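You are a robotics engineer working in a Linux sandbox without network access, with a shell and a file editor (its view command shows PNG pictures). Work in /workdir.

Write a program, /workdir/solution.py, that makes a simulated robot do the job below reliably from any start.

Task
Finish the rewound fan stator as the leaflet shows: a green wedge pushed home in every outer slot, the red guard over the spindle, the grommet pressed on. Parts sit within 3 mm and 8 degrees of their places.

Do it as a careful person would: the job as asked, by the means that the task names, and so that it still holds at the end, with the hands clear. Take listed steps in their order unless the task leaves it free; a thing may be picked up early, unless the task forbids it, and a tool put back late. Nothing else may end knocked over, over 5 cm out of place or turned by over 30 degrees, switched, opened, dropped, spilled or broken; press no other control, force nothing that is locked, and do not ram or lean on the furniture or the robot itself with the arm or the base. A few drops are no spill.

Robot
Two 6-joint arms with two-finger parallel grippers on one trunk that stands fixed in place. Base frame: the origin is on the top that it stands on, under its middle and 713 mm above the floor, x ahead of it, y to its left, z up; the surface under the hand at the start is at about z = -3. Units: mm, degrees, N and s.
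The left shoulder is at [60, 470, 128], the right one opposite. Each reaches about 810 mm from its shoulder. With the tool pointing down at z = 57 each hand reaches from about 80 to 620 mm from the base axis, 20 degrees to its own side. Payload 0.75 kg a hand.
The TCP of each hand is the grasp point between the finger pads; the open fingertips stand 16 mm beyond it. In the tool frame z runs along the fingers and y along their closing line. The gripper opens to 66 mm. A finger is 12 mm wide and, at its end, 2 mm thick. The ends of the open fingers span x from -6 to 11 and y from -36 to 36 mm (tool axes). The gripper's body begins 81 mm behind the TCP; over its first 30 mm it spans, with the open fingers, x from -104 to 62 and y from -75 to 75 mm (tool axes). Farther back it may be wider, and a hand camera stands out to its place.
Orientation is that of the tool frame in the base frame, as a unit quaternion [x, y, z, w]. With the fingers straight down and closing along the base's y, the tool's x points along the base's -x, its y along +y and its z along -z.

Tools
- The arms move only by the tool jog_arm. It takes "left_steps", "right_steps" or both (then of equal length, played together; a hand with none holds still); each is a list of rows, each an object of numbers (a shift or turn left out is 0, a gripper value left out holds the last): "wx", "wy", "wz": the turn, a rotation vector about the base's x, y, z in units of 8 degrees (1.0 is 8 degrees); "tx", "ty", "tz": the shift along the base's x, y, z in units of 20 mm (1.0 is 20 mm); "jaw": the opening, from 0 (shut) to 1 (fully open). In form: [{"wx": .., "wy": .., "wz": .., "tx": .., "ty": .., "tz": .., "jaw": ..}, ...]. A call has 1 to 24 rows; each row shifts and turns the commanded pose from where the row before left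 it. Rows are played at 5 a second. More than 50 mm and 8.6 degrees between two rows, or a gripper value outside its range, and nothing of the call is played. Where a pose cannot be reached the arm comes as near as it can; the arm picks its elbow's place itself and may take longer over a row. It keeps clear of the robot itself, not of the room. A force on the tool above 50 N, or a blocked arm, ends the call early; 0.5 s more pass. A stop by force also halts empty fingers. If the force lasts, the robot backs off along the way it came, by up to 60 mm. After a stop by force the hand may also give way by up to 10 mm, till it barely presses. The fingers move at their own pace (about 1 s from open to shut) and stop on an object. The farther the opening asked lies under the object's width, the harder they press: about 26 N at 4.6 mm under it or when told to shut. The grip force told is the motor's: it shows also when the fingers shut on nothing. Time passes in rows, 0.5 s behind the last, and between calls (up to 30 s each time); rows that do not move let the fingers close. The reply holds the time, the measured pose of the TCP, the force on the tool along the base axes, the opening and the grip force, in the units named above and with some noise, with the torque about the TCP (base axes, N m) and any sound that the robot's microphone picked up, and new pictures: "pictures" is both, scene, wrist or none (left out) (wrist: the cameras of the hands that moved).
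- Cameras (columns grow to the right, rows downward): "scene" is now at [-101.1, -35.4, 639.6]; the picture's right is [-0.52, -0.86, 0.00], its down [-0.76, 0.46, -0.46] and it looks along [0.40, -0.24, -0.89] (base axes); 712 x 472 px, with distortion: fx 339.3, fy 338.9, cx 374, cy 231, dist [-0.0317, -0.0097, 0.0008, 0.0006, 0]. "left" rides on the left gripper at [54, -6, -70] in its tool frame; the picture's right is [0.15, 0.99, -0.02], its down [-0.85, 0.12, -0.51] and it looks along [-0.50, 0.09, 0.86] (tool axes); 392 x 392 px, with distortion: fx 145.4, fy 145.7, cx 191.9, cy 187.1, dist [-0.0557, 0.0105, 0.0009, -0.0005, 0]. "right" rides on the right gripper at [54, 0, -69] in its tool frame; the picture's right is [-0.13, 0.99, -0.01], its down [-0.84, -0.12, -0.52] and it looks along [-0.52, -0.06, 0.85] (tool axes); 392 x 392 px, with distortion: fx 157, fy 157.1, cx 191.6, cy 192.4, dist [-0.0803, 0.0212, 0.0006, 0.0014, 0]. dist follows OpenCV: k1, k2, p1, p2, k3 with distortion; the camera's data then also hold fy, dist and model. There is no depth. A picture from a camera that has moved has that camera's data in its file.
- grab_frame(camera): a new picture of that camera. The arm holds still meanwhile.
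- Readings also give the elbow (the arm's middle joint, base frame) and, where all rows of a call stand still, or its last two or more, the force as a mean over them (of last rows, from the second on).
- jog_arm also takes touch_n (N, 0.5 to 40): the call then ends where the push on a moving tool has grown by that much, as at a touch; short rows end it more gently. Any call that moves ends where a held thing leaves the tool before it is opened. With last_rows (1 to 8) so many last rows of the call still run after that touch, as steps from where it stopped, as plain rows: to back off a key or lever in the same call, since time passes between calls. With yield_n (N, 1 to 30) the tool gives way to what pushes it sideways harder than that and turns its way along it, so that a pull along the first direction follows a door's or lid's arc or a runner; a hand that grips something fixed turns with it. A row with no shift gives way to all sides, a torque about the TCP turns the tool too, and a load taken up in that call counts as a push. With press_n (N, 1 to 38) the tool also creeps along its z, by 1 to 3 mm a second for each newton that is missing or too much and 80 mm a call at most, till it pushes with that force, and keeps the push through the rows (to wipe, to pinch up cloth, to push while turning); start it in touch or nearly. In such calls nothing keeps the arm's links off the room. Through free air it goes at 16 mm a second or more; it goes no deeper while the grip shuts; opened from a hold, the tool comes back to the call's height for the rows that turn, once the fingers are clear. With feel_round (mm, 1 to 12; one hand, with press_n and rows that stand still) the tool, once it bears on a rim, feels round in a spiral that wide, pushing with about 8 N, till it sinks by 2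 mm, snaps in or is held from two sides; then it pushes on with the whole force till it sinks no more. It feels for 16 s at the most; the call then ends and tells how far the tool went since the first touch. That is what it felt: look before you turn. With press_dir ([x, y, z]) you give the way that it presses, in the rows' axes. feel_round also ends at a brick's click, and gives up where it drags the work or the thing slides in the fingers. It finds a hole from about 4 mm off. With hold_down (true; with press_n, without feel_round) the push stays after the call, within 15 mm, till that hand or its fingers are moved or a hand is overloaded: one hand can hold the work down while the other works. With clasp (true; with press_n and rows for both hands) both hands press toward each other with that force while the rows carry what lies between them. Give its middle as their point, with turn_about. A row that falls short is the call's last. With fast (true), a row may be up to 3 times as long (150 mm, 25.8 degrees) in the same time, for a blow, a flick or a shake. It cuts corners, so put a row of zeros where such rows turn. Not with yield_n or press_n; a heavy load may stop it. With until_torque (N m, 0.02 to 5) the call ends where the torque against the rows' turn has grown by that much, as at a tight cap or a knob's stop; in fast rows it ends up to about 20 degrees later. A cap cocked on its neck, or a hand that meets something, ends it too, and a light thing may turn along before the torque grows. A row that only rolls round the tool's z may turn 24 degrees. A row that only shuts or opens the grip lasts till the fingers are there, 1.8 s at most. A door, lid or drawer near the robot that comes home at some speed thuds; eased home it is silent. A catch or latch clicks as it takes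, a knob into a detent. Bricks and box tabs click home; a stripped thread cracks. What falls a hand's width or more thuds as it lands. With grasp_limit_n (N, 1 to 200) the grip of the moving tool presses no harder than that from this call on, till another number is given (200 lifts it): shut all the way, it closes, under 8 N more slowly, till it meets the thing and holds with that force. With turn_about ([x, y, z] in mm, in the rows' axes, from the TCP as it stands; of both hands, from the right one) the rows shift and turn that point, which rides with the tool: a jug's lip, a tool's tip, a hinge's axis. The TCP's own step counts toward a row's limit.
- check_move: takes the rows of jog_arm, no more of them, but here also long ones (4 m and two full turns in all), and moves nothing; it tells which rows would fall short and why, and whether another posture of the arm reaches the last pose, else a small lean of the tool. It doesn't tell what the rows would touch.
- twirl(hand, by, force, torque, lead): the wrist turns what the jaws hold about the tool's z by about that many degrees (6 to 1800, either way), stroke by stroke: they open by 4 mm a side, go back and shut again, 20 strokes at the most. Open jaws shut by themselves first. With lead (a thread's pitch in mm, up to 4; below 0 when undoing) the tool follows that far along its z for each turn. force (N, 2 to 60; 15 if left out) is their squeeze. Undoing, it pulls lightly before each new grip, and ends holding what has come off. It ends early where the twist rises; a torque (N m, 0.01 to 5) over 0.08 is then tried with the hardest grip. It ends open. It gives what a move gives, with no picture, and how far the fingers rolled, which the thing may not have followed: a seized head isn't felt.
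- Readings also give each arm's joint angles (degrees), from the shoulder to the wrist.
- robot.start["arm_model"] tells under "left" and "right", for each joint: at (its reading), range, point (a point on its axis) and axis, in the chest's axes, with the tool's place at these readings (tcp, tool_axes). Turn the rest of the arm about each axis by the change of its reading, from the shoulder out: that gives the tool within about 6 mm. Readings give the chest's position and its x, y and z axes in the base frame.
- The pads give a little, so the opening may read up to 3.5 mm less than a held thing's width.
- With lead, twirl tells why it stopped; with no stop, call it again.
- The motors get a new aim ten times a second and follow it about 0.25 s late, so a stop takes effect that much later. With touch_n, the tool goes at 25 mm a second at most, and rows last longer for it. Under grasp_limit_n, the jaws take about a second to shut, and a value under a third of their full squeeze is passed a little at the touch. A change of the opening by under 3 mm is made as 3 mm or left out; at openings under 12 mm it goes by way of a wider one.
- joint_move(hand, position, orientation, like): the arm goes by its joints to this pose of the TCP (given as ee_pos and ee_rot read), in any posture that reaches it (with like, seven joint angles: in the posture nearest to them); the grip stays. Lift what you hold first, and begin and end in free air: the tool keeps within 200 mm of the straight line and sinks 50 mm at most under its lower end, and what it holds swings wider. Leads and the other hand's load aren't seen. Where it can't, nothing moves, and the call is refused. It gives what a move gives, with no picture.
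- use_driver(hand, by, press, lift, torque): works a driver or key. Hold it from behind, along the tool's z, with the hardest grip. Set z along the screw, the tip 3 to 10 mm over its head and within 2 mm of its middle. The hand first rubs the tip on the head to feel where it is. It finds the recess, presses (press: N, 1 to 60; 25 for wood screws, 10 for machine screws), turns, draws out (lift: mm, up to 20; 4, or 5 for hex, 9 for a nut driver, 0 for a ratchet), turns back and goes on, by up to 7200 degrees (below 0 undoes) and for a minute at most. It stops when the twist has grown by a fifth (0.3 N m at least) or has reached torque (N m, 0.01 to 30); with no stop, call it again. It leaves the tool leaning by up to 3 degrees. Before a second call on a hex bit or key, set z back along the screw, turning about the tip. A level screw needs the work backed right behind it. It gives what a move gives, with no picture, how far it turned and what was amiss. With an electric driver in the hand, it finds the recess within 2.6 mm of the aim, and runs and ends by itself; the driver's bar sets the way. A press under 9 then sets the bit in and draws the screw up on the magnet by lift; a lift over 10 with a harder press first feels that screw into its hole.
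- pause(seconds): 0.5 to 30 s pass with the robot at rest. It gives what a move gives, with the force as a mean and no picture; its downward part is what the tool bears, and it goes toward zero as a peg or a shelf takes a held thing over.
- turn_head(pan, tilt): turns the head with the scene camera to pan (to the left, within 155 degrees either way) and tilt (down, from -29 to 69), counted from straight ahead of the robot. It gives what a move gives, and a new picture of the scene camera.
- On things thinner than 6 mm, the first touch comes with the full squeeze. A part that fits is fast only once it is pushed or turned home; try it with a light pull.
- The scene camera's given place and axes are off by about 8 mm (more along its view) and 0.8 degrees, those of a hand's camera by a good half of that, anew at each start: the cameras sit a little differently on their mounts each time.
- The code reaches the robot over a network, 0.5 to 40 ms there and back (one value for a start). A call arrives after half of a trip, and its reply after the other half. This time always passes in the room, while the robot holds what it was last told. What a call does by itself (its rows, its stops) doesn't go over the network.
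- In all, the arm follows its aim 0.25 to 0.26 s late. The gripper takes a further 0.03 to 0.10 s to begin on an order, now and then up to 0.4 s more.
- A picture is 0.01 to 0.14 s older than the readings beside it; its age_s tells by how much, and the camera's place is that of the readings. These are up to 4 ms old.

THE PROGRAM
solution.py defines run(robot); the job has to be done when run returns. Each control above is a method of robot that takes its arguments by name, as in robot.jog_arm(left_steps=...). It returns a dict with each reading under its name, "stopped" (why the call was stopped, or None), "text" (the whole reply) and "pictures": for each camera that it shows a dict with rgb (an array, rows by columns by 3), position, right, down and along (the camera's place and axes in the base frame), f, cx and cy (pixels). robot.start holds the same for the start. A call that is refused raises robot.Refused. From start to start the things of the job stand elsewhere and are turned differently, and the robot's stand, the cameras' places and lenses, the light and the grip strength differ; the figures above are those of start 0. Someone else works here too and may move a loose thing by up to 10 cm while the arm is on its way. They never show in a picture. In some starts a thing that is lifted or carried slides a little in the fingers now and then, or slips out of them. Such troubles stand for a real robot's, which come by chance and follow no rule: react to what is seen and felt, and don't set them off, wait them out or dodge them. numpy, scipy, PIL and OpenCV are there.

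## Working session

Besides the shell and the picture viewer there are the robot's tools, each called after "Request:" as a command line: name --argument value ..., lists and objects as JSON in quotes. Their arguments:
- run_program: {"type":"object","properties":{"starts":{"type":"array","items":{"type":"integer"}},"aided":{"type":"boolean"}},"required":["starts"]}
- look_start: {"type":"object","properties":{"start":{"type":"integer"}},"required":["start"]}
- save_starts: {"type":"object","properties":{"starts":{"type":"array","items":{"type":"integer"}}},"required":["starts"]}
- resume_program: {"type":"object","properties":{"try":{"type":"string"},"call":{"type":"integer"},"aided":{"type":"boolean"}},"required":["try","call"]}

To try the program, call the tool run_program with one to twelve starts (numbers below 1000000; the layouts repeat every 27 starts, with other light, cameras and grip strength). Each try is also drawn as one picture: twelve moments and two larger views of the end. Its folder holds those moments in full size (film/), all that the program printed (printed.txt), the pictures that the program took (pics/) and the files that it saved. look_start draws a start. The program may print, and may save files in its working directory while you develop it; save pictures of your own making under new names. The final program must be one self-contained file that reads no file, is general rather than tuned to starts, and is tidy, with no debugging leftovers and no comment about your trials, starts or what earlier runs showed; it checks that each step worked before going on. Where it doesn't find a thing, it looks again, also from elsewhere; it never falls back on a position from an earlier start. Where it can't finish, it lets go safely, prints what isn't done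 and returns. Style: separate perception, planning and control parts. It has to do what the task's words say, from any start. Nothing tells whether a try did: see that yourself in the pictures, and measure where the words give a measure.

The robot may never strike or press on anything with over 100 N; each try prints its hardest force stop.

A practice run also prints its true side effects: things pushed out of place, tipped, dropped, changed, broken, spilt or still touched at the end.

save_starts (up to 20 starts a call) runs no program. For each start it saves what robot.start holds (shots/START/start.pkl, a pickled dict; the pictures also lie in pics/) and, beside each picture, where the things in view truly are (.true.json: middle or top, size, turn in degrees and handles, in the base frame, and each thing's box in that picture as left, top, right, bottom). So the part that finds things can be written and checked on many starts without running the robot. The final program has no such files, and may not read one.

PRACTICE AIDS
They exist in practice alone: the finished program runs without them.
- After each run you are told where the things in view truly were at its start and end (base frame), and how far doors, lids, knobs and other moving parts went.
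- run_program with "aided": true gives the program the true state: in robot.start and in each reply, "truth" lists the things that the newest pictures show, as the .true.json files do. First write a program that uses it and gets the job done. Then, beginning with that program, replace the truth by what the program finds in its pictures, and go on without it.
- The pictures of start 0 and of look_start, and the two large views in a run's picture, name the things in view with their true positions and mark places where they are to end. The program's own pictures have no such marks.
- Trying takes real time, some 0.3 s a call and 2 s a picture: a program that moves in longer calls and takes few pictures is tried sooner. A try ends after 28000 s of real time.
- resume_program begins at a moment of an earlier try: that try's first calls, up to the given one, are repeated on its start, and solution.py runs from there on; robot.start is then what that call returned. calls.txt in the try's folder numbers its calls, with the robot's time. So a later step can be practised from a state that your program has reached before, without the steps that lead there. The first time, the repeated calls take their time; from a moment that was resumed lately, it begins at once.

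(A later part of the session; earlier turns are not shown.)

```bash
             (-150, 15, 90, 90, 0), (-175, 25, 100, 135, -10), (-150, 30, 100, 65, 10),
             (0, 50, 160, 90, 0)]
    WIDE_VIEWS = [(-250, 20, 130, 120, 0), (-220, -50, 140, 100, 0), (-130, -70, 130, 70, 0),
                  (-40, -80, 140, 110, 0), (40, -90, 140, 70, 0), (110, -80, 130, 120, 0),
                  (200, -60, 140, 90, 0), (270, 0, 130, 120, 0)]
    STATOR_VIEWS = [(-20, 30, 140, 90, 0), (-50, 10, 140, 150, 0), (0, -40, 140, 90, 0), (50, 0, 140, 120, 0)]
    OVERVIEW = tool_at((0, 20, 175), 90 * DEG)

    def __init__(self, hand):
        self.hand, self.tracker = hand, hand.tracker

    def tour(self, views):
        """A picture from each of the views that the hand can get to."""
        for *place, yaw, lean in views:
            opening = None if self.hand.still_holds() else Fingers.FULL_OPENING
            with contextlib.suppress(NoWay):
                self.hand.travel(tool_at(place, yaw * DEG, lean * DEG), opening, pictures="wrist")
                yield self.hand.picture()

    def calibrate(self):
        """Go over the board for the first time. Returns the pictures, if they match the work."""
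        self.hand.arm.pin_command()
        self.hand.arm.robot.tag = 'survey'  #D
        pictures, misses = [], 0
        for picture in self.tour(self.VIEWS):
            pictures.append(picture)
            misses += not self.tracker.catch(picture)
            if misses >= 3:
                return []
        self.hand.arm.robot.tag = ''  #D
        matched = self.tracker.revise(pictures)
        if len(matched) < len(self.VIEWS) - 3 or not self.tracker.absorb_fingers(pictures):
            return []
        for picture in matched:
            self.tracker.absorb(picture, reaches=(2, 2))
        return matched

    def look(self):
        """A picture from where the hand is, matched to the work."""
        picture = self.hand.picture()
        self.tracker.loosen(0.15, 0.05 * DEG, 0.5 * DEG)
        if not self.tracker.absorb(picture, fewest=0):
            say('LOST', picture.quality)  #D
            raise Trouble("the work is not where it was")
        self.tracker.follow_stator(picture)
        say('  look', picture.quality, self.tracker.state[20:23], self.tracker.state[25:27], self.tracker.state[[23, 27]] / DEG)  #D
        return picture

    def close_in(self):
        """Pictures of what lies under the fingers, from here and from closer by."""
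        pictures = [self.hand.picture()]
        self.tracker.absorb(pictures[0], fewest=0)
        for _ in range(2):
            self.hand.lift(-7, pictures="wrist")
            pictures.append(self.hand.picture())
        return pictures

    def survey(self, views):
        """Pictures from several places, allowing for the work having been moved."""
        pictures = []
        for picture in self.tour(views):
            if not self.tracker.absorb(picture):
                self.tracker.loosen(20, 4 * DEG, 4 * DEG)
                if not self.tracker.catch(picture):
                    continue
            self.tracker.follow_stator(picture)
            pictures.append(picture)
        if len(pictures) < 3:
            raise Trouble("the work is not to be seen")
        return pictures
E
sed -i "s/'c_parts','d_plan','e_control','f_job'/'c_parts','c_state','d_plan','e_control','e_scout','f_job'/" dev/build.py
python - <<'E'
exec(open('dev/ed.py').read())
d=Ed('d_plan.py')
i=d.s.index('def gap_to_post'); j=d.s.index('@functools'); gaps=d.s[i:j]
d.between('def heading','@functools','')
d.between('class Bench','class Planner','')
d('''

class NoWay(Trouble):
    """The hand can't get somewhere."""
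''','')
e=Ed('a_head.py')
e('''whether to try it again."""
''','''whether to try it again."""


class NoWay(Trouble):
    """The hand can't get somewhere."""


class Stopped(Trouble):
    """The robot itself ended a move early."""
''')
gaps=gaps.replace('radius, top):\n','radius, top):\n    """Distance of points from an upright cylinder; below zero inside it."""\n').replace('half, top):\n','half, top):\n    """Distance of points from an upright box; below zero inside it."""\n')
e('def ring(count, phase=0.0):\n',gaps+'def ring(count, phase=0.0):\n    """Level unit vectors spread evenly round a circle."""\n')
e('def unit(vectors):','''def distance(first, second):
    return np.linalg.norm(first[:3, 3] - second[:3, 3])


def heading(direction):
    return np.arctan2(direction[1], direction[0])


def unit(vectors):''')
e('''RoundShape = collections.namedtuple("RoundShape", "name radius rim height waist bore tint home grip squeeze push")
''','''class RoundShape(typing.NamedTuple):
    """The guard or the grommet. Heights count from the part's underside."""
    name: str
    radius: float   # of its widest rim
    rim: tuple      # heights of that rim's lower and upper edge
    height: float
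    waist: float    # radius where the fingers take it
    bore: float     # radius of the hole in its top
    tint: tuple     # weights of red, green and blue that make it stand out
    home: float     # height of its underside over the board once it is fitted
    grip: float     # height of the fingertips on it
    squeeze: float  # N, while it is carried
    push: float     # N at most, while it is put on
    snaps: bool     # whether it is heard to go home
''')
e('import itertools\n','import itertools\nimport typing\n')
e('squeeze=200, push=8)','squeeze=200, push=8, snaps=False)')
e('squeeze=9, push=26)','squeeze=9, push=26, snaps=True)')
e('''    FULL_OPENING, EMPTY, PAD_GIVE = 66.0, 0.4, 1.1
''','''    FULL_OPENING, EMPTY, PAD_GIVE, FULL_SQUEEZE = 66.0, 0.4, 1.1, 200
''')
e('''* (1, side, 1)
''','''* (1, side, 1)

    @staticmethod
    def square_up(middle, pinched):
        """A block's pose in the tool's frame, once the pads have closed along one of its axes."""
        kept = 1 if pinched == 2 else 2
        ways = Y_AXIS * np.copysign(1, middle[1, pinched]), unit(middle[:3, kept] * (1, 0, 1))
        axes = Rotation.align_vectors(ways, np.eye(3)[[pinched, kept]])[0].as_matrix()
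        return pose(middle[:3, 3] * (1, 0, 1), axes)
''')
e.between('def wrap(','def is_upright','')
e=Ed('e_control.py')
e.between('class Stopped','class Arm','''Push = collections.namedtuple("Push", "short snapped")


''')
e('''        self.set_jaws(opening, grasp_limit_n=200)
''','''        self.set_jaws(opening)
''')
e('''    def set_jaws(self, opening, **options):
        self.arm.send([], opening=opening, rests=4, **options)''','''    def set_jaws(self, opening, squeeze=Fingers.FULL_SQUEEZE):
        self.arm.send([], opening=opening, rests=4, grasp_limit_n=squeeze)''')
e('''    def let_go(self, opening, height, **options):
''','''    def still_holds(self):
        """Whether a part is in the fingers; one that has left them is forgotten."""
        if self.arm.opening < Fingers.EMPTY:
            self.held = None
        return self.held is not None

    def check_grip(self):
        if not self.still_holds():
            raise Trouble("a part has left the fingers")

    def let_go(self, opening, height, **options):
        """Open the fingers without straining on the part, and rise from it."""
''')
e.between('    def travel','    def slide','''    def travel(self, goal, opening=None, **options):
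        """Go to a pose over all that is in the way; the fingers move only once they are up."""
        widest = max(self.arm.opening, opening or 0)
        up, across, down = self.planner.route(self.arm.joints, goal, widest, self.load)
        self.arm.follow(up + across + down, opening=opening, jaws_from=len(up) - 1, **options)

''')
e('return short, True','return Push(short, True)'); e('return short, False','return Push(short, False)')
e('self.push(goal, Fingers.TIP, 0.5, 3)','self.push(goal, Fingers.TIP, force=0.5, most_force=3)')
e('self.reach(raised(goal, 13), 1.0)','self.reach(raised(goal, 13), within=1.0)')
e.between('    def enter','','''    def enter(self, mouth, point, most_force):
        """Aim a point at an opening and feed it in lightly. On the rim it backs off and gives False."""
        self.aim(mouth, point, within=0.55)
        self.lower(raised(mouth, -0.7), point)
        say('  lowered', self.miss(mouth, point)[:3])  #D
        entered = self.push(raised(mouth, -6), point, 0.5, most_force).short < 2
        if not entered:
            say(' RIM', self.miss(mouth, point)[:3])  #D
            self.lift(16, stride=3.0)
        return entered
''')
e('''        return self.tracker.tool(joints + self.SHOULDER * height / self.arm.chain.jacobian(joints, point)[2, 1])
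''','''        rise = self.arm.chain.jacobian(joints, point)[2, 1]
        return self.tracker.tool(joints + self.SHOULDER * height / rise)
''')
e=Ed('c_parts.py')
e('def green_axis(','''def likest(results):
    """Of several (pose, likeness), the one that fits the pictures best."""
    return max(results, key=lambda result: result[1], default=(None, 0.0))


def green_axis(''')
e('        return max(results, key=lambda result: result[1])\n','        return likest(results)\n')
e('part, likeness = max(results, key=lambda result: result[1], default=(None, 0))','part, likeness = likest(results)')
e('''        return [points[region] for region in sorted(regions, key=lambda region: -np.percentile(green[region], 80))]
''','''        regions.sort(key=lambda region: -np.percentile(green[region], 80))
        return [points[region] for region in regions]
''')
e('''        found, clear = find_steps(picture.rgb @ self.shape.tint, pixels[index], normals, reach)
        bore = self.sides[index] == 0
        found[bore], clear[bore] = find_steps(picture.rgb[..., 0] * 2, pixels[index][bore], normals[bore], reach)
''','''        pixels, bore = pixels[index], self.sides[index] == 0
        found, clear = find_steps(picture.rgb @ self.shape.tint, pixels, normals, reach)
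        found[bore], clear[bore] = find_steps(picture.rgb[..., 0] * 2, pixels[bore], normals[bore], reach)
''')
e('''            points = np.c_[x.ravel(), y.ravel(), np.full(x.size, (level + np.mean(self.shape.rim)) * self.scale)]
''','''            height = (level + np.mean(self.shape.rim)) * self.scale
            points = np.c_[x.ravel(), y.ravel(), np.full(x.size, height)]
''')
e('''                for way in ring(12)[:, :2]:
                    inner, outer = (tuple(np.round(way * far).astype(int)) for far in (0.7 * radius, radius + 3))
''','''                for inner, outer in zip(inside, outside):
''')
e('''        support = ndimage.maximum_filter(ground''','''        inside, outside = (np.round(ring(12)[:, :2] * far).astype(int) for far in (0.7 * radius, radius + 3))
        support = ndimage.maximum_filter(ground''')
e=Ed('b_track.py')
e(''' + 0.7 * reach) & ~picture.behind_load(points)
''',''' + 0.7 * reach)
        due &= ~picture.behind_load(points)
''')
e('''        spots = np.vstack([hole + 3''','''        spots = self.scale * np.vstack([hole + 3''')
e('angle), spots * self.scale) for','angle), spots) for')
e('''        return self.state * fading, self.covariance * np.outer(fading, fading) + np.diag((1 - fading ** 2) * self.SPREAD ** 2)
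''','''        fresh = np.diag((1 - fading ** 2) * self.SPREAD ** 2)
        return self.state * fading, self.covariance * np.outer(fading, fading) + fresh
''')
e('''for picture in pictures if self._adopt(''','''for picture in pictures
                 if self._adopt(''')
d=Ed('d_plan.py')
d.between('        options = [Grasp((skew','    def grasp_overhanging','''        options = []
        for flip, skew, pitch, roll, opening in itertools.product(
                (0, 180), both_ways(15, 30, 45) if free else (0,), both_ways(6, 12, 20),
                both_ways(3, 6, 10, 15), (12, 9)):
            cost = (skew / 14) ** 2 + (pitch / 6) ** 2 + (roll / (4 if free else 1.5)) ** 2
            tool = tool_at(tip, heading(wedge[:3, 0]) + (flip + skew) * DEG, pitch * DEG, roll * DEG)
            options.append(Grasp(cost + (12 - opening) / 3, tool, opening))
        return self.best(options, wedge)

    def grasp_fallen_wedge(self, wedge):
        """By its sides or, in a narrow spot, its ends. The fingers feel their way down from here."""
        length, options = Kit.WEDGE_LENGTH * self.tracker.scale, []
        for flip, aside, pitch, roll in itertools.product(
                (0, np.pi), both_ways(9), both_ways(8, 16, 24), both_ways(5)):
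            cost = (aside / 8) ** 2 + (pitch / 8) ** 2 + (roll / 3) ** 2
            tip = apply(wedge, Z_AXIS * (length / 2 + aside)) + 2.5 * Z_AXIS
            yaw = heading(wedge[:3, 2]) + flip
            tool = tool_at(tip, yaw, pitch * DEG, roll * DEG)
            options += [Grasp(cost, tool, 16), Grasp(cost + 1.7, tool, 11)]
            if aside == roll == 0:
                options.append(Grasp(cost + 6, tool_at(tip, yaw + np.pi / 2, pitch * DEG), length + 7))
        return self.best(options, wedge)

''')
d('@functools','''def both_ways(*amounts):
    """Zero, and then each amount with either sign."""
    return [0] + [sign * amount for amount in amounts for sign in (1, -1)]


@functools''')
d('''            poses = Grasp(0, raised(place @ inverse(held), 4), opening + 10), self.grasp_overhanging_wedge(place)
            with contextlib.suppress(NoWay):
                choices.append((sum(self.best([each]).cost for each in poses), place))
''','''            with contextlib.suppress(NoWay):
                laying = self.best([Grasp(0, raised(place @ inverse(held), 4), opening + 10)])
                taking = self.best([self.grasp_overhanging_wedge(place)])
                choices.append((laying.cost + taking.cost, place))
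''')
d('''sorted(self.bench.loose_wedges, key=lambda''','''sorted(self.bench.loose_wedges,
                        key=lambda''')
d('np.linalg.norm(last[:3, 3] - first[:3, 3])','distance(first, last)')
d('''    def room(self, tool, opening, load=(), except_for=None):''','''    def room(self, tool, opening, load=NO_LOAD, except_for=None):''')
d('hand_outline(round(opening)), *load]','hand_outline(round(opening)), load]')
d('grasp.opening, (), except_for)','grasp.opening, except_for=except_for)')
d('opening, load=()):','opening, load):')
Ed('a_head.py')('X_AXIS, Y_AXIS, Z_AXIS = np.eye(3)\n','X_AXIS, Y_AXIS, Z_AXIS = np.eye(3)\nNO_LOAD = np.zeros((0, 3))\n')
Ed('b_track.py')('None, np.zeros((0, 3))','None, NO_LOAD'); Ed('e_control.py')('np.zeros((0, 3))','NO_LOAD')
E
python dev/build.py final; awk 'length>110 {print FNR": "$0}' solution.py
cat > dev/lint.py <<'E'
import ast,re,builtins,collections
s=open('solution.py').read(); T=ast.parse(s); W=collections.Counter(re.findall(r'[A-Za-z_]\w*',s))
print('once:',sorted({n.name for n in ast.walk(T) if isinstance(n,(ast.FunctionDef,ast.ClassDef)) and W[n.name]==1}|{n.id for n in ast.walk(T) if isinstance(n,ast.Name) and W[n.id]==1 and not hasattr(builtins,n.id)}))
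G={}; exec(s,G)
for f in ast.walk(T):
    if isinstance(f,ast.FunctionDef):
        st={n.id for n in ast.walk(f) if isinstance(n,ast.Name) and isinstance(n.ctx,ast.Store)}|{a.arg for a in ast.walk(f) if isinstance(a,ast.arg)}|{g.name for g in ast.walk(f) if isinstance(g,ast.FunctionDef) and g is not f}
        ld={n.id for n in ast.walk(f) if isinstance(n,ast.Name) and not isinstance(n.ctx,ast.Store)}
        u=st-ld-{'_','self'}; m=ld-st-set(G)-set(dir(builtins))
        if u or (m and f.name not in('misfit','shadow')): print(f.name,'unused',u,'undefined',m)
defined={n.name for n in ast.walk(T) if isinstance(n,ast.FunctionDef)}|{n.attr for n in ast.walk(T) if isinstance(n,ast.Attribute) and isinstance(n.ctx,ast.Store)}|{n.id for n in ast.walk(T) if isinstance(n,ast.Name) and isinstance(n.ctx,ast.Store) and n.id.isupper()}
print('attrs:',sorted({n.attr for n in ast.walk(T) if isinstance(n,ast.Attribute) and n.attr not in defined and not ast.unparse(n).startswith(('np.','cv2.','ndimage.'))}))
E
python dev/lint.py
```

```text
2010 lines
1948:         undone = [f"wedge {seat + 1}" if seat in Kit.SLOTS else f"the {seat.name}" for seat in self.open_seats]
1949:         print(f"Not done: {', '.join(undone)}." if undone else "All wedges, the guard and the grommet are home.")
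1957:             tracker = Tracker(self.arm.chain, Picture(start["pictures"]["right"], self.arm.chain, start), board)
once: ['RACK_PITCH']
measure unused set() undefined {'RESTING'}
work unused set() undefined {'trouble'}
see_through unused set() undefined {'trouble'}
attrs: ['NamedTuple', 'Refused', 'T', '_replace', 'align_vectors', 'all', 'any', 'append', 'argmax', 'argmin', 'as_matrix', 'as_quat', 'as_rotvec', 'astype', 'bore', 'copy', 'cost', 'edges', 'extend', 'from_matrix', 'from_quat', 'get', 'grab_frame', 'grip', 'height', 'home', 'items', 'jog_arm', 'join', 'joint_move', 'lru_cache', 'max', 'mean', 'min', 'name', 'namedtuple', 'partition', 'pop', 'prod', 'product', 'radius', 'ravel', 'repeat', 'reshape', 'rim', 'round', 'setdefault', 'share', 'short', 'snapped', 'sort', 'squeeze', 'start', 'sum', 'suppress', 'tint', 'tolist', 'turn_head', 'waist']
```

```bash
cd /workdir && ls && wc -l src/* && cat src/f_job.py
```

```text
dev
pics
runs
shots
solution.py
src
start0
   270 src/a_head.py
   446 src/b_track.py
   331 src/c_parts.py
   146 src/c_state.py
   189 src/d_plan.py
   279 src/e_control.py
    86 src/e_scout.py
   290 src/f_job.py
  2037 total
# ======================================================================================
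# The job
# ======================================================================================

class Fitter:
    """What the fitting of wedges and of round parts have in common."""
    HOVER = 9.0

    def __init__(self, scout, inspector):
        self.scout, self.hand, self.arm, self.planner = scout, scout.hand, scout.hand.arm, scout.hand.planner
        self.inspector, self.bench, self.scale = inspector, inspector.bench, inspector.scale

    def carry_to(self, seat):
        self.arm.pin_command()
        self.hand.travel(raised(seat @ inverse(self.hand.held), self.HOVER + 10))

    def hover(self, seat):
        """Hold the part just over a seat. Returns a picture of both."""
        hand = self.hand
        tool = hand.over(seat @ inverse(hand.held), hand.held[:3, 3], self.HOVER)
        hand.slide(tool, 3.0, pictures="wrist")
        hand.check_grip()
        return self.scout.look()

    def press_down(self, tool, opening, depth):
        """Push on a part's top with the fingertips. True if it snapped home."""
        self.hand.travel(raised(tool, 18), opening=opening, pictures="wrist")
        self.scout.look()
        self.hand.reach(raised(tool, 4), within=0.6)
        push = self.hand.push(raised(tool, -depth), Fingers.TIP, force=2, most_force=36)
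        say(' pressed', round(push.short - 6, 1), push.snapped)  #D
        self.arm.relax()
        self.hand.lift(24, pictures="wrist", opening=20, jaws_from=6)
        return push.snapped


class WedgeFitter(Fitter):
    """Takes a wedge, feeds it into a slot and pushes it home."""

    def attempt(self, number):
        """One go at a slot. True once its wedge is home."""
        pressing = number in self.bench.seated
        if not pressing and self.hand.held is None:
            self.pick()
        snapped = self.press(number) if pressing else self.insert(number)
        seen = self.inspector.check_slot(number, [self.scout.look()])
        if not (seen or snapped or self.inspector.check_slot(number, self.scout.survey(Scout.STATOR_VIEWS))):
            raise Trouble("a wedge has missed its slot")
        proud = self.bench.seated.setdefault(number, 0.0)
        home = (snapped and proud < 5) or (pressing and proud < 3)
        if pressing and not home:
            raise Trouble("a wedge doesn't go home")
        return home

    def pick(self):
        """Take a wedge by its head."""
        hand, (wedge, grasp) = self.hand, self.planner.next_wedge()
        hand.travel(raised(grasp.tool, 22), opening=grasp.opening, pictures="wrist")
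        self.bench.loose_wedges = [other for other in self.bench.loose_wedges if other is not wedge]
        if is_upright(wedge):
            seen = self.inspector.standing_wedge(self.scout.look(), wedge)
            hand.reach(seen @ inverse(wedge) @ grasp.tool, within=0.8)
        else:
            seen = self.lay_on_ledge(wedge)
            grasp = self.planner.grasp_overhanging_wedge(seen)
            hand.travel(raised(grasp.tool, 22), opening=grasp.opening)
            hand.reach(grasp.tool, within=0.8)
        self.lift(seen, grasp.opening)
        hand.held = self.inspector.held_wedge(self.scout.look(), hand.held, negligible=0)

    def lift(self, wedge, opening):
        """Shut the fingers on a wedge, which squares it up between them, and lift it."""
        hand, sizes = self.hand, np.array(Kit.WEDGE_SIZES) * self.scale
        hand.set_jaws(0)
        say(' shut', self.arm.opening, self.arm.reading['right_grip_force'])  #D
        misfits = np.abs(sizes - Fingers.PAD_GIVE - self.arm.opening)
        if self.arm.opening < Fingers.EMPTY or misfits.min() > 2.5:
            hand.let_go(opening, 30)
            raise Trouble("the fingers didn't close on the wedge")
        middle = inverse(hand.pose) @ wedge @ pose(Z_AXIS * sizes / 2)
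        held = Fingers.square_up(middle, misfits.argmin()) @ pose(-Z_AXIS * sizes / 2)
        hand.take(held, np.linspace(0, Z_AXIS * sizes, 6))
        hand.lift(16, stride=2.5)
        hand.lift(30, stride=8.0, pictures="wrist")
        hand.check_grip()

    def lay_on_ledge(self, wedge):
        """Lay a fallen wedge on the board's edge, where its head can be taken. Returns its pose."""
        hand, seen = self.hand, self.inspector.fallen_wedge(self.scout.close_in(), wedge)
        grasp = self.planner.grasp_fallen_wedge(seen)
        hand.travel(raised(grasp.tool, 10), opening=grasp.opening)
        hand.reach(grasp.tool, within=1.0)
        hand.push(raised(grasp.tool, -7), Fingers.TIP, force=0.5, most_force=3)
        self.arm.relax()
        self.lift(seen, grasp.opening)
        lifted = hand.pose @ hand.held
        hand.held = inverse(hand.pose) @ rod_pose(lifted[:3, 3], lifted[:3, 2], 0)
        ledge = self.planner.ledge(hand.held, self.arm.opening)
        hand.set_down(ledge, pictures="wrist")
        seen = self.inspector.fallen_wedge(self.scout.close_in(), ledge)
        if distance(seen, ledge) > 5:
            raise Trouble("a wedge doesn't lie on the board's edge as it should")
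        return seen

    def insert(self, number):
        """Feed the held wedge into a slot and push it down. True if it snapped home."""
        hand, slot = self.hand, self.bench.slot(number, Kit.CORE_TOP)
        flip = inverse(slot) @ self.planner.present(slot, hand.held, (0, np.pi), opening=7)
        self.carry_to(slot @ flip)
        for aside in (0, 0, 1.2, -1.2, 2.4, -2.4):
            hand.held = self.inspector.held_wedge(self.hover(slot @ flip), hand.held, negligible=1.8)
            slot, nose = self.bench.slot(number, Kit.CORE_TOP), hand.held[:3, 3]
            mouth = slot @ pose(X_AXIS * aside) @ flip @ inverse(hand.held)
            if hand.enter(mouth, nose, most_force=3):
                break
        else:
            raise Trouble("a wedge doesn't enter its slot")
        # Fingers that hold a wedge aslant would meet the coils, so they only start it.
        beyond, most_force = (5, 33) if is_upright(hand.held) else (-6, 8)
        goal = raised(mouth, (Kit.WEDGE_HOME - Kit.CORE_TOP) * self.scale - beyond)
        push = hand.push(goal, nose, force=3, most_force=most_force, stride=2.0)
        say(' pushed', round(push.short - beyond, 1), push.snapped)  #D
        self.bench.seated[number] = max(push.short - beyond, 0)
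        hand.let_go(self.arm.opening + 6, 24, pictures="wrist")
        return push.snapped

    def press(self, number):
        """Push a wedge home by its head with shut fingertips. True if it snapped."""
        proud = self.bench.seated[number]
        head = raised(self.bench.slot(number, Kit.WEDGE_HOME + Kit.WEDGE_LENGTH), proud)
        return self.press_down(self.planner.touch(head, (np.pi / 2, -np.pi / 2), 0), 0, proud + 6)


class RoundFitter(Fitter):
    """Takes the guard or the grommet, brings it over the spindle and pushes it home."""
    YAWS = np.arange(0, 360, 15) * DEG
    BEYOND = 3.0

    def attempt(self, shape):
        """One go at a round part. True once it is home."""
        pressing = shape in self.bench.seated
        if not pressing and self.hand.held is None:
            self.pick(shape)
        snapped = self.press(shape) if pressing else self.put_on(shape)
        if not self.inspector.check_spindle(shape, self.scout.survey(Scout.STATOR_VIEWS)):
            raise Trouble(f"the {shape.name} is not on the spindle")
        home = (snapped or pressing or not shape.snaps) and self.bench.seated[shape] < 2
        if pressing and not home:
            raise Trouble(f"the {shape.name} doesn't go home")
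        return home

    def pick(self, shape):
        """Take a round part by its waist."""
        if shape not in self.bench.loose_parts:
            raise Trouble(f"the {shape.name} is not to be seen")
        hand, part = self.hand, self.bench.loose_parts[shape]
        grasp = self.planner.grasp_round_part(shape, part)
        hand.travel(raised(grasp.tool, 30), opening=grasp.opening, pictures="wrist")
        seen = self.inspector.resting_part(self.scout.look(), shape, part)
        del self.bench.loose_parts[shape]
        hand.reach(seen @ inverse(part) @ grasp.tool, within=1.0)
        hand.set_jaws(0, shape.squeeze)
        say(' shut', self.arm.opening, self.arm.reading['right_grip_force'])  #D
        if not -9 < self.arm.opening - 2 * shape.waist * self.scale < 4:
            hand.let_go(Fingers.FULL_OPENING, 30)
            raise Trouble(f"the fingers didn't close on the {shape.name}'s waist")
        held = inverse(hand.pose) @ pose(seen[:3, 3])
        held[1, 3] = 0
        hand.take(held, np.vstack([ring(16) * shape.radius * self.scale * share for share in (0.4, 1)]))
        hand.lift(45, stride=6.0, pictures="wrist")
        hand.check_grip()
        hand.held = self.inspector.held_part(self.scout.look(), shape, hand.held)

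    def put_on(self, shape):
        """Bring the held part over the spindle and push it down. True if it snapped home."""
        hand, top = self.hand, self.bench.spindle(Kit.SPINDLE_TOP)
        top = self.planner.present(top, hand.held, self.YAWS, self.arm.opening)
        self.carry_to(top)
        hand.tracker.covered |= {Outline.HOLE, Outline.BORE}
        for aside in np.vstack([np.zeros((2, 3)), 1.3 * ring(4)]):
            hand.held = self.inspector.held_part(self.hover(top), shape, hand.held)
            top[:3, 3], foot = self.bench.spindle(Kit.SPINDLE_TOP)[:3, 3] + aside, hand.held[:3, 3]
            mouth = top @ inverse(hand.held)
            if hand.enter(mouth, foot, most_force=6):
                break
        else:
            raise Trouble(f"the {shape.name} doesn't go over the spindle")
        hand.set_jaws(0)
        goal = raised(mouth, (shape.home - Kit.SPINDLE_TOP) * self.scale - self.BEYOND)
        push = hand.push(goal, foot, force=1, most_force=shape.push, stride=2.6)
        say(' pushed', round(push.short - 3, 1), push.snapped, self.arm.opening)  #D
        self.bench.seated[shape] = max(push.short - self.BEYOND, 0)
        hand.let_go(2 * shape.waist * self.scale + 10, mouth[2, 3] + 25 - hand.pose[2, 3])
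        return push.snapped

    def press(self, shape):
        """Push a part home with a fingertip on either side of its bore. True if it snapped."""
        proud, opening = self.bench.seated[shape], (shape.bore + shape.waist) * self.scale - 2
        top = raised(self.bench.spindle(shape.home + shape.height), proud)
        return self.press_down(self.planner.touch(top, self.YAWS, opening), opening, proud + self.BEYOND)


class Job:
    """The leaflet's steps in their order, each checked before the next one begins."""
    PARKED = np.array([0, 0, 75, 0, 105, 0]) * DEG
    MOST_SETBACKS = 12

    def __init__(self, robot):
        self.robot, self.arm = robot, Arm(robot, "right")
        self.troubles = (Trouble, robot.Refused, np.linalg.LinAlgError)
        self.open_seats, self.setbacks = [*Kit.SLOTS, *Kit.ROUND_PARTS], 0
        self.hand = self.scout = self.inspector = None

    def work(self):
        try:
            self.prepare()
            while self.open_seats:
                self.see_through(self.open_seats[0])
                del self.open_seats[0]
        except self.troubles as trouble:
            print(f"Giving up: {trouble}.")
        self.withdraw()
        undone = [f"wedge {seat + 1}" if seat in Kit.SLOTS else f"the {seat.name}" for seat in self.open_seats]
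        print(f"Not done: {', '.join(undone)}." if undone else "All wedges, the guard and the grommet are home.")

    def prepare(self):
        """Clear the left arm away, find the board, learn the right arm's errors, find the parts."""
        left, start = Arm(self.robot, "left"), self.robot.start
        with contextlib.suppress(NoWay):
            left.follow(np.linspace(left.joints, self.PARKED, 10))
        for board in board_sightings(self.robot):
            tracker = Tracker(self.arm.chain, Picture(start["pictures"]["right"], self.arm.chain, start), board)
            bench = Bench(tracker)
            self.hand = Hand(self.arm, tracker, Planner(tracker, bench))
            self.scout = Scout(self.hand)
            pictures = self.scout.calibrate()
            if pictures:
                self.inspector = Inspector(bench, pictures)
                self.find_parts(pictures)
                return
        raise Trouble("the board is not to be seen")

    def find_parts(self, pictures):
        """Take stock from the pictures, and look farther afield if something is missing."""
        self.inspector.take_stock(pictures, self.open_seats)
        found = self.inspector.bench.part_count + (self.hand.held is not None)
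        if found < len(Kit.SLOTS) + len(Kit.ROUND_PARTS):
            say('NOTE wide views')  #D
            self.inspector.take_stock(pictures + self.scout.survey(Scout.WIDE_VIEWS), self.open_seats)

    def see_through(self, seat):
        """Work on a seat until its part is home, looking anew after each setback."""
        fitter = (WedgeFitter if seat in Kit.SLOTS else RoundFitter)(self.scout, self.inspector)
        home = doubtful = False
        while not home:
            try:
                if doubtful:
                    self.recover()
                doubtful = False
                say('STEP', getattr(seat, 'name', seat), self.arm.reading['time_s'])  #D
                home = fitter.attempt(seat)
            except self.troubles as trouble:
                say('TROUBLE', trouble)  #D
                self.setbacks, doubtful = self.setbacks + 1, True
                if self.setbacks > self.MOST_SETBACKS:
                    raise
                print(f"Setback: {trouble}. Looking again.")

    def recover(self):
        """Get clear, and look at everything anew."""
        self.hand.lift(25)
        self.arm.pin_command()
        self.robot.tag = 'again'  #D
        pictures = self.scout.survey(Scout.VIEWS)
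        self.robot.tag = ''  #D
        self.find_parts(pictures)

    def withdraw(self):
        """Set down what the hand still holds, and take it clear, for a last picture of the work."""
        if self.hand is None:
            return
        if self.hand.still_holds():
            with contextlib.suppress(*self.troubles):
                self.hand.set_down(self.hand.taken_from)
        with contextlib.suppress(*self.troubles):
            self.hand.travel(Scout.OVERVIEW, pictures="wrist")


def run(robot):
    Job(robot).work()
```

```bash
cd /workdir && cat dev/build.py dev/ed.py dev/drop.py; grep -n RACK_PITCH -r src
```

```text
import sys
parts=[open(f'/workdir/src/{f}.py').read().strip('\n') for f in ['a_head','b_track','c_parts','c_state','d_plan','e_control','e_scout','f_job']]
s='\n\n\n'.join(parts)+'\n'
exec(compile(s,'check','exec'),{})
if 'final' in sys.argv: s=''.join(l for l in s.splitlines(True) if not l.rstrip().endswith('#D'))
else: s+=''.join(open(f).read() for f in sys.argv[1:])+open('/workdir/dev/logtail.py').read()
compile(s,'solution.py','exec'); open('/workdir/solution.py','w').write(s); print(len(s.splitlines()),'lines')
class Ed:
    def __init__(s,f): s.f='/workdir/src/'+f; s.s=open(s.f).read()
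    def __call__(s,a,b,n=1):
        assert s.s.count(a)==n,(a,s.s.count(a)); s.s=s.s.replace(a,b); open(s.f,'w').write(s.s)
    def between(s,a,b,new):
        i=s.s.index(a); j=s.s.index(b,i) if b else len(s.s); s.s=s.s[:i]+new+s.s[j:]; open(s.f,'w').write(s.s)


_PLACES = [(75, -45, 0, 90), (150, -110, -8, 60), (200, 45, 0, 100), (20, -30, 50, 120), (120, 0, 0, 0), (85, 10, 0, 90)]
def _next(self):
    fallen = [w for w in self.bench.loose_wedges if not is_upright(w)]
    if fallen: return fallen[0], self.grasp_fallen_wedge(fallen[0])
    return _old_next(self)
_old_next = Planner.next_wedge
Planner.next_wedge = _next
def _work(self):
    self.prepare()
    k = int(abs(self.robot.start['right_wrist_force'][0]) * 10 + abs(self.robot.start['left_wrist_force'][1]) * 10)
    x, y, z, yaw = _PLACES[k % len(_PLACES)]
    self.pick_wedge()
    say('NOTE laying down at', x, y, z, yaw)
    self.hand.travel(tool_at((x, y, z + 45), yaw * DEG, 20 * DEG))
    self.hand.lift(-8)
    self.hand.let_go(25, 30)
    self.recover()
    self.MOST_SETBACKS = 2
    try:
        self.see_through(11)
    except self.troubles as t:
        print('gave up', t)
    self.withdraw()
Job.work = _work
src/a_head.py:157:    RACK_HALF, RACK_TOP, RACK_PITCH = (42.8, 10.0), 11.1, 32.0
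```

```bash
cd /workdir && cat src/a_head.py src/c_state.py
```

```text
"""Finish a rewound fan stator: twelve slot wedges, then the red guard, then the grommet.

Lengths are in mm, angles in radians unless they pass through DEG, poses are 4 x 4 matrices.
The parts of this file: geometry, perception, planning, control, and the job itself.
"""
import collections
import contextlib
import functools
import itertools
import typing

import cv2
import numpy as np
from scipy import ndimage
from scipy.spatial.transform import Rotation

DEG = np.pi / 180
X_AXIS, Y_AXIS, Z_AXIS = np.eye(3)
NO_LOAD = np.zeros((0, 3))


class Trouble(Exception):
    """A step did not work out; the job decides whether to try it again."""


class NoWay(Trouble):
    """The hand can't get somewhere."""


class Stopped(Trouble):
    """The robot itself ended a move early."""


# ======================================================================================
# Geometry
# ======================================================================================

def turn(vector):
    """Rotation matrix of a rotation vector."""
    return cv2.Rodrigues(np.asarray(vector, float))[0]


def turn_vector(matrix):
    return Rotation.from_matrix(matrix[:3, :3]).as_rotvec()


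def pose(place=(0, 0, 0), axes=np.eye(3)):
    matrix = np.eye(4)
    matrix[:3, :3], matrix[:3, 3] = axes, place
    return matrix


def nudge(twist):
    """The pose for a shift (first three numbers) and a turn (last three)."""
    return pose(twist[:3], turn(twist[3:]))


def flat_pose(x, y, z, yaw):
    return pose((x, y, z), turn(Z_AXIS * yaw))


def rod_pose(middle, along, length):
    """Pose at the foot of a rod that is not upright: z along it, x level, y upward."""
    level = unit(np.cross(Z_AXIS + 1e-6 * X_AXIS, along))
    return pose(middle - along * length / 2, np.c_[level, np.cross(along, level), along])


def inverse(matrix):
    return pose(-matrix[:3, 3] @ matrix[:3, :3], matrix[:3, :3].T)


def apply(matrix, points):
    return np.asarray(points, float) @ matrix[:3, :3].T + matrix[:3, 3]


def nudged(matrix, twist, pivot):
    """A pose shifted along its own axes and turned about one of its own points."""
    return matrix @ pose(pivot) @ nudge(twist) @ pose(-np.asarray(pivot))


def raised(matrix, height):
    return pose(Z_AXIS * height) @ matrix


def difference(goal, now):
    """Shift and turn, along the outer axes, that lead from one pose to another."""
    return np.r_[goal[:3, 3] - now[:3, 3], turn_vector(goal[:3, :3] @ now[:3, :3].T)]


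def distance(first, second):
    return np.linalg.norm(first[:3, 3] - second[:3, 3])


def heading(direction):
    return np.arctan2(direction[1], direction[0])


def unit(vectors):
    return vectors / (np.linalg.norm(vectors, axis=-1, keepdims=True) + 1e-12)


def is_upright(matrix):
    """Whether a pose's own z axis is about vertical, either way up."""
    return abs(matrix[2, 2]) > np.cos(25 * DEG)


def gap_to_rod(points, frame, length):
    """Distance of points from the first stretch of a frame's z axis."""
    local = apply(inverse(frame), points)
    local[..., 2] -= np.clip(local[..., 2], 0, length)
    return np.linalg.norm(local, axis=-1)


def gap_to_post(points, centre, radius, top):
    """Distance of points from an upright cylinder; below zero inside it."""
    beyond = np.c_[np.hypot(*(points[:, :2] - centre[:2]).T) - radius, points[:, 2] - top]
    return np.linalg.norm(np.maximum(beyond, 0), axis=1) + np.minimum(beyond.max(1), 0)


def gap_to_block(points, centre, half, top):
    """Distance of points from an upright box; below zero inside it."""
    beyond = np.c_[np.abs(points[:, :2] - centre) - half, points[:, 2] - top]
    return np.linalg.norm(np.maximum(beyond, 0), axis=1) + np.minimum(beyond.max(1), 0)


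def ring(count, phase=0.0):
    """Level unit vectors spread evenly round a circle."""
    angles = phase + np.arange(count) * 2 * np.pi / count
    return np.c_[np.cos(angles), np.sin(angles), np.zeros(count)]


class RoundShape(typing.NamedTuple):
    """The guard or the grommet. Heights count from the part's underside."""
    name: str
    radius: float   # of its widest rim
    rim: tuple      # heights of that rim's lower and upper edge
    height: float
    waist: float    # radius where the fingers take it
    bore: float     # radius of the hole in its top
    tint: tuple     # weights of red, green and blue that make it stand out
    home: float     # height of its underside over the board once it is fitted
    grip: float     # height of the fingertips on it
    squeeze: float  # N, while it is carried
    push: float     # N at most, while it is put on
    snaps: bool     # whether it is heard to go home


class Kit:
    """Shapes of the work at scale 1; the scale at hand is measured from the pictures.

    The board's frame has its origin on the board's top under the spindle, x along the
    board towards the robot's right and y away from the robot.
    """
    USUAL_SCALE = 1.06
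    BOARD_HALF, BOARD_THICK, BOARD_EDGE = (254.8, 68.05), 8.25, -0.65
    RACKS = [(x, y) for x in (-130.0, 130.0) for y in (-20.0, 20.0)]
    RACK_HALF, RACK_TOP, RACK_PITCH = (42.8, 10.0), 11.1, 32.0
    CORE_RADIUS, CORE_FOOT, CORE_TOP, COIL_TOP = 60.0, 28.7, 45.9, 51.2
    HOLES, HOLE_RADIUS = 18.65 * ring(6, 12 * DEG), 4.0
    HUB_RADIUS, SPINDLE_RADIUS, BORE_RADIUS, SPINDLE_TOP = 9.0, 7.2, 4.3, 95.8
    SLOTS = range(12)
    SLOT_ANGLES, SLOT_RADIUS = (15 + 30 * np.array(SLOTS)) * DEG, 55.6
    WEDGE_SIZES = WEDGE_WIDTH, WEDGE_THICK, WEDGE_LENGTH = 5.6, 2.3, 31.0
    TAPER_LENGTH, NOSE_WIDTH, NOSE_THICK = 2.5, 3.2, 1.0
    WEDGE_HOME = 26.0
    GUARD = RoundShape("guard", radius=25.4, rim=(1.25, 2.8), height=15.7, waist=12.6, bore=9.55,
                       tint=(1, -1.3, 0), home=CORE_TOP, grip=8.0, squeeze=200, push=8, snaps=False)
    GROMMET = RoundShape("grommet", radius=10.93, rim=(0.75, 12.1), height=13.55, waist=10.9, bore=2.87,
                         tint=(-1, 0, 0), home=86.3, grip=4.5, squeeze=9, push=26, snaps=True)
    ROUND_PARTS = (GUARD, GROMMET)


class Fingers:
    """Outline of one finger in the tool's frame; y counts outward from half the opening."""
    FRONT = np.array([8.4, 0.0, 16.0])
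    BACK = np.array([-1.2, 0.0, 16.0])
    OUTER = np.array([8.4, 1.5, 16.0])
    OUTER_RISE = np.array([0.19, 0.45, -1.0])
    BACK_RISE = np.array([-0.37, 0.11, -1.0])
    KNUCKLE = np.array([27.0, 10.0, -44.0])
    TIP = np.array([3.6, 0.0, 16.0])
    FULL_OPENING, EMPTY, PAD_GIVE, FULL_SQUEEZE = 66.0, 0.4, 1.1, 200

    @staticmethod
    def placed(points, side, opening):
        return (np.asarray(points) + Y_AXIS * opening / 2) * (1, side, 1)

    @staticmethod
    def square_up(middle, pinched):
        """A block's pose in the tool's frame, once the pads have closed along one of its axes."""
        kept = 1 if pinched == 2 else 2
        ways = Y_AXIS * np.copysign(1, middle[1, pinched]), unit(middle[:3, kept] * (1, 0, 1))
        axes = Rotation.align_vectors(ways, np.eye(3)[[pinched, kept]])[0].as_matrix()
        return pose(middle[:3, 3] * (1, 0, 1), axes)


class Chain:
    """Kinematics of one arm as its motors read it."""
    MOVING, STRAIGHTEST_ELBOW = [0, 1, 3, 4, 5, 6], 22 * DEG

    def __init__(self, start, side):
        model, chest = start["arm_model"][side], np.array(start["chest position"])
        self.side = side
        self.rest = np.array(model["at"])[self.MOVING] * DEG
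        self.limits = (np.array(model["range"])[self.MOVING] + (3, -3)) * DEG
        self.limits[2, 0] = self.STRAIGHTEST_ELBOW
        self.points = np.array(model["point"])[self.MOVING] + chest
        self.axes = unit(np.array(model["axis"])[self.MOVING])
        tool_axes = Rotation.from_matrix(np.array(model["tool_axes"]).T).as_matrix()
        self.tool = pose(model["tcp"] + chest, tool_axes)

    def _links(self, joints):
        moved, axes, points = np.eye(4), [], []
        for axis, point, angle in zip(self.axes, self.points, joints - self.rest):
            axes.append(moved[:3, :3] @ axis)
            points.append(apply(moved, point))
            spin = turn(axis * angle)
            moved = moved @ pose(point - spin @ point, spin)
        return moved @ self.tool, np.array(axes), np.array(points)

    def forward(self, joints):
        return self._links(joints)[0]

    def jacobian(self, joints, point=(0, 0, 0)):
        tool, axes, points = self._links(joints)
        return np.vstack([np.cross(axes, apply(tool, point) - points).T, axes.T])

    def gravity(self, joints):
        """Torque (N m) of the arm's own weight on each joint."""
        tool, axes, points = self._links(joints)
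        masses = [(0.8, (points[1] + points[2]) / 2, 2), (0.75, (points[2] + points[4]) / 2, 3),
                  (1.0, points[4] + 90 * tool[:3, 2], 6)]
        torque = np.zeros(6)
        for mass, centre, carried in masses:
            lever = (centre - points[:carried]) * mass * 9.81e-3
            torque[:carried] += lever[:, 0] * axes[:carried, 1] - lever[:, 1] * axes[:carried, 0]
        return torque

    def _first_guess(self, goal):
        way = apply(goal, -200 * Z_AXIS) - self.points[0]
        joints = np.r_[np.arctan2(way[1], way[0]), np.array([20, 85, 0, 75, 0]) * DEG]
        across = goal[:3, 1] @ self.forward(joints)[:3, :3]
        joints[5] = np.arctan2(-across[0], across[1])
        return joints

    def solve(self, goal, joints=None):
        """Joints, near the given ones if any, that put the tool at the goal, or None."""
        joints = self._first_guess(goal) if joints is None else joints
        for _ in range(30):
            error = difference(goal, self.forward(joints))
            if np.abs(error).max() < 1e-5:
                return joints
            step = np.linalg.lstsq(self.jacobian(joints), error, rcond=None)[0]
            joints = joints + step * min(1.0, 0.4 / np.abs(step).max())
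            joints = np.clip(joints, self.limits[:, 0], self.limits[:, 1])
        return None

    def joints_of(self, reading):
        """The joint readings, sharpened by the finer reading of the tool's pose."""
        joints = np.array(reading[self.side + "_joint angles"])[self.MOVING] * DEG
        weights = np.repeat([1 / 0.08, 1 / 0.0007], 3)
        error = difference(self.pose_of(reading), self.forward(joints)) * weights
        system = np.vstack([self.jacobian(joints) * weights[:, None], np.eye(6) / 0.001])
        return joints + np.linalg.lstsq(system, np.r_[error, np.zeros(6)], rcond=None)[0]

    def pose_of(self, reading):
        axes = Rotation.from_quat(reading[self.side + "_ee_rot"]).as_matrix()
        return pose(reading[self.side + "_ee_pos"], axes)


# ======================================================================================
# Perception: the state of the work
# ======================================================================================

class Bench:
    """Where everything is, in the board's frame.

    A seat is a slot's number or a round part's shape. `seated` tells for each occupied
    seat how far its part stands proud of its home.
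    """
    LEAFLET_FOOT, LEAFLET_NORMAL = np.array([0, 90.0, -8.0]), unit(np.array([0, -0.81, 0.59]))
    MAST_RADIUS = 45.0

    def __init__(self, tracker):
        self.tracker = tracker
        self.loose_wedges, self.loose_parts, self.seated = [], {}, {}

    @property
    def wedges(self):
        return self.loose_wedges + [raised(self.slot(number, Kit.WEDGE_HOME), self.seated[number])
                                    for number in Kit.SLOTS if number in self.seated]

    @property
    def part_count(self):
        return len(self.loose_wedges) + len(self.loose_parts) + len(self.seated)

    def slot(self, number, height):
        """Pose of a wedge in line with a slot, its nose at a height of the kit."""
        return (self.tracker.stator @ flat_pose(0, 0, 0, Kit.SLOT_ANGLES[number] - np.pi / 2)
                @ pose(np.array([0, Kit.SLOT_RADIUS, height]) * self.tracker.scale))

    def spindle(self, height):
        """Pose on the spindle's axis at a height of the kit."""
        return raised(self.tracker.stator, height * self.tracker.scale)

    def stands_free(self, wedge):
        """Whether a wedge stands on its nose with no rack round it."""
        return ground_height(*wedge[:2, 3] / self.tracker.scale) <= 0

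    def gaps(self, points, except_for=None):
        """Distance of each point from the nearest thing."""
        scale, middle = self.tracker.scale, self.tracker.stator[:3, 3]
        spindle_top = Kit.SPINDLE_TOP + (8 if Kit.GROMMET in self.seated else 0)
        gaps = [points[:, 2] + Kit.BOARD_THICK * scale,
                (points - self.LEAFLET_FOOT) @ self.LEAFLET_NORMAL,
                gap_to_post(points, inverse(self.tracker.board)[:3, 3], self.MAST_RADIUS, 1e3),
                gap_to_post(points, middle, Kit.CORE_RADIUS * scale, Kit.COIL_TOP * scale),
                gap_to_post(points, middle, Kit.HUB_RADIUS * scale, spindle_top * scale),
                scale * gap_to_block(points / scale, (0, 0), Kit.BOARD_HALF, 0)]
        gaps += [scale * gap_to_block(points / scale, rack, Kit.RACK_HALF, Kit.RACK_TOP)
                 for rack in Kit.RACKS]
        gaps += [gap_to_rod(points, wedge, Kit.WEDGE_LENGTH * scale - 2) - 3
                 for wedge in self.wedges if wedge is not except_for]
        gaps += [gap_to_post(points, part[:3, 3], shape.radius * scale, part[2, 3] + shape.height * scale)
                 for shape, part in self.loose_parts.items() if part is not except_for]
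        return np.min(gaps, 0)


class Inspector:
    """Reads from pictures where the parts are, and keeps the bench up to date."""
    # How far a part may be from where it is expected: shifts and turns along its own axes.
    IN_SLOT = np.array([0.3, 0.5, 5, 1 * DEG, 0.5 * DEG, 2 * DEG])
    ON_SPINDLE = np.array([0.5, 0.5, 4, 1 * DEG, 1 * DEG, 0])
    WEDGE_AT_REST = np.array([1, 1, 0.1, 0, 0, 4 * DEG])
    PART_AT_REST = np.array([2, 2, 0.1, 0, 0, 0])
    PART_IN_HAND = np.array([0.7, 0.7, 0.5, 1 * DEG, 1 * DEG, 0])

    def __init__(self, bench, pictures):
        self.bench, self.scale = bench, bench.tracker.scale
        self.wedge_finder = WedgeFinder(self.scale, pictures)
        self.part_finders = {shape: RoundFinder(shape, self.scale) for shape in Kit.ROUND_PARTS}

    def take_stock(self, pictures, open_seats):
        """See anew what is in the seats that aren't finished, and what lies about."""
        bench = self.bench
        bench.loose_wedges, bench.loose_parts = [], {}
        for seat in open_seats:
            if seat in Kit.SLOTS:
                self.check_slot(seat, pictures)
            elif not self.check_spindle(seat, pictures):
                part = self.part_finders[seat].find(pictures)
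                if part is not None:
                    bench.loose_parts[seat] = part
        bench.loose_wedges = self.wedge_finder.find_all(pictures, bench.wedges)

    def check_slot(self, number, pictures):
        """Whether a wedge is seen in a slot; the bench is told how proud it stands."""
        self.bench.seated.pop(number, None)
        guesses = [self.bench.slot(number, Kit.WEDGE_HOME + proud) for proud in (0, 9, 18)]
        seen, likeness = likest(self.wedge_finder.measure(pictures, guess, self.IN_SLOT, self.bench.wedges)
                                for guess in guesses)
        say(' seated', number, round(likeness, 2), round(seen[2, 3] - Kit.WEDGE_HOME * self.scale, 1))  #D
        if likeness > 0.6:
            self.bench.seated[number] = max(seen[2, 3] - Kit.WEDGE_HOME * self.scale, 0)
        return number in self.bench.seated

    def check_spindle(self, shape, pictures):
        """Whether a round part is seen on the spindle; the bench is told how proud it sits."""
        self.bench.seated.pop(shape, None)
        guesses = [self.bench.spindle(height) for height in np.arange(shape.home, Kit.SPINDLE_TOP, 9)]
        seen, likeness = likest(self.part_finders[shape].measure(pictures, guess, self.ON_SPINDLE)
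                                for guess in guesses)
        say(' seated', shape.name, round(likeness, 2), round(seen[2, 3] - shape.home * self.scale, 1))  #D
        if likeness > 0.5:
            self.bench.seated[shape] = max(seen[2, 3] - shape.home * self.scale, 0)
        return shape in self.bench.seated

    def standing_wedge(self, picture, wedge):
        """The pose of a standing wedge, measured from close by."""
        seen, likeness = self.wedge_finder.measure([picture], wedge, self.WEDGE_AT_REST, self.bench.wedges)
        say(' hover', round(likeness, 2), wedge[:3, 3], difference(seen, wedge) * [1, 1, 1, 57, 57, 57])  #D
        if likeness < 0.6:
            raise Trouble("a wedge is no longer where it stood")
        return seen

    def fallen_wedge(self, pictures, wedge):
        """The pose of a fallen wedge, measured from close by."""
        seen, likeness = self.wedge_finder.measure_fallen(pictures, wedge, self.bench.wedges)
        if likeness < 0.6:
            raise Trouble("a wedge is no longer where it lay")
        return seen

    def resting_part(self, picture, shape, part):
        """The pose of a loose round part, measured from close by."""
        seen, likeness = self.part_finders[shape].measure([picture], part, self.PART_AT_REST)
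        say(' hover', round(likeness, 2), difference(seen, part)[:3])  #D
        if likeness < 0.6:
            raise Trouble(f"the {shape.name} is no longer where it lay")
        return seen

    def held_wedge(self, picture, held, negligible):
        """A wedge's pose in the hand, corrected where it is clearly seen to have slid."""
        pinched, play = np.abs(held[1, :3]), 0.7 if is_upright(held) else 2.0
        spread = np.r_[0.3 * pinched + play * (1 - pinched), 1.5 * DEG, 1.5 * DEG, 0]
        seen, likeness = self.wedge_finder.measure([picture], picture.tool @ held, spread, self.bench.wedges,
                                                   pivot=Z_AXIS * (Kit.WEDGE_LENGTH * self.scale - 3))
        seen = inverse(picture.tool) @ seen
        say(' held', round(likeness, 2), held[:3, 3], difference(seen, held) * [1, 1, 1, 57, 57, 57], picture.opening)  #D
        return seen if likeness > 0.7 and distance(seen, held) > negligible else held

    def held_part(self, picture, shape, held):
        """A round part's pose in the hand, corrected where it is clearly seen."""
        seen, likeness = self.part_finders[shape].measure([picture], picture.tool @ held, self.PART_IN_HAND)
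        seen = inverse(picture.tool) @ seen
        say(' held', round(likeness, 2), held[:3, 3], difference(seen, held) * [1, 1, 1, 57, 57, 57], picture.opening)  #D
        return seen if likeness > 0.5 else held
```

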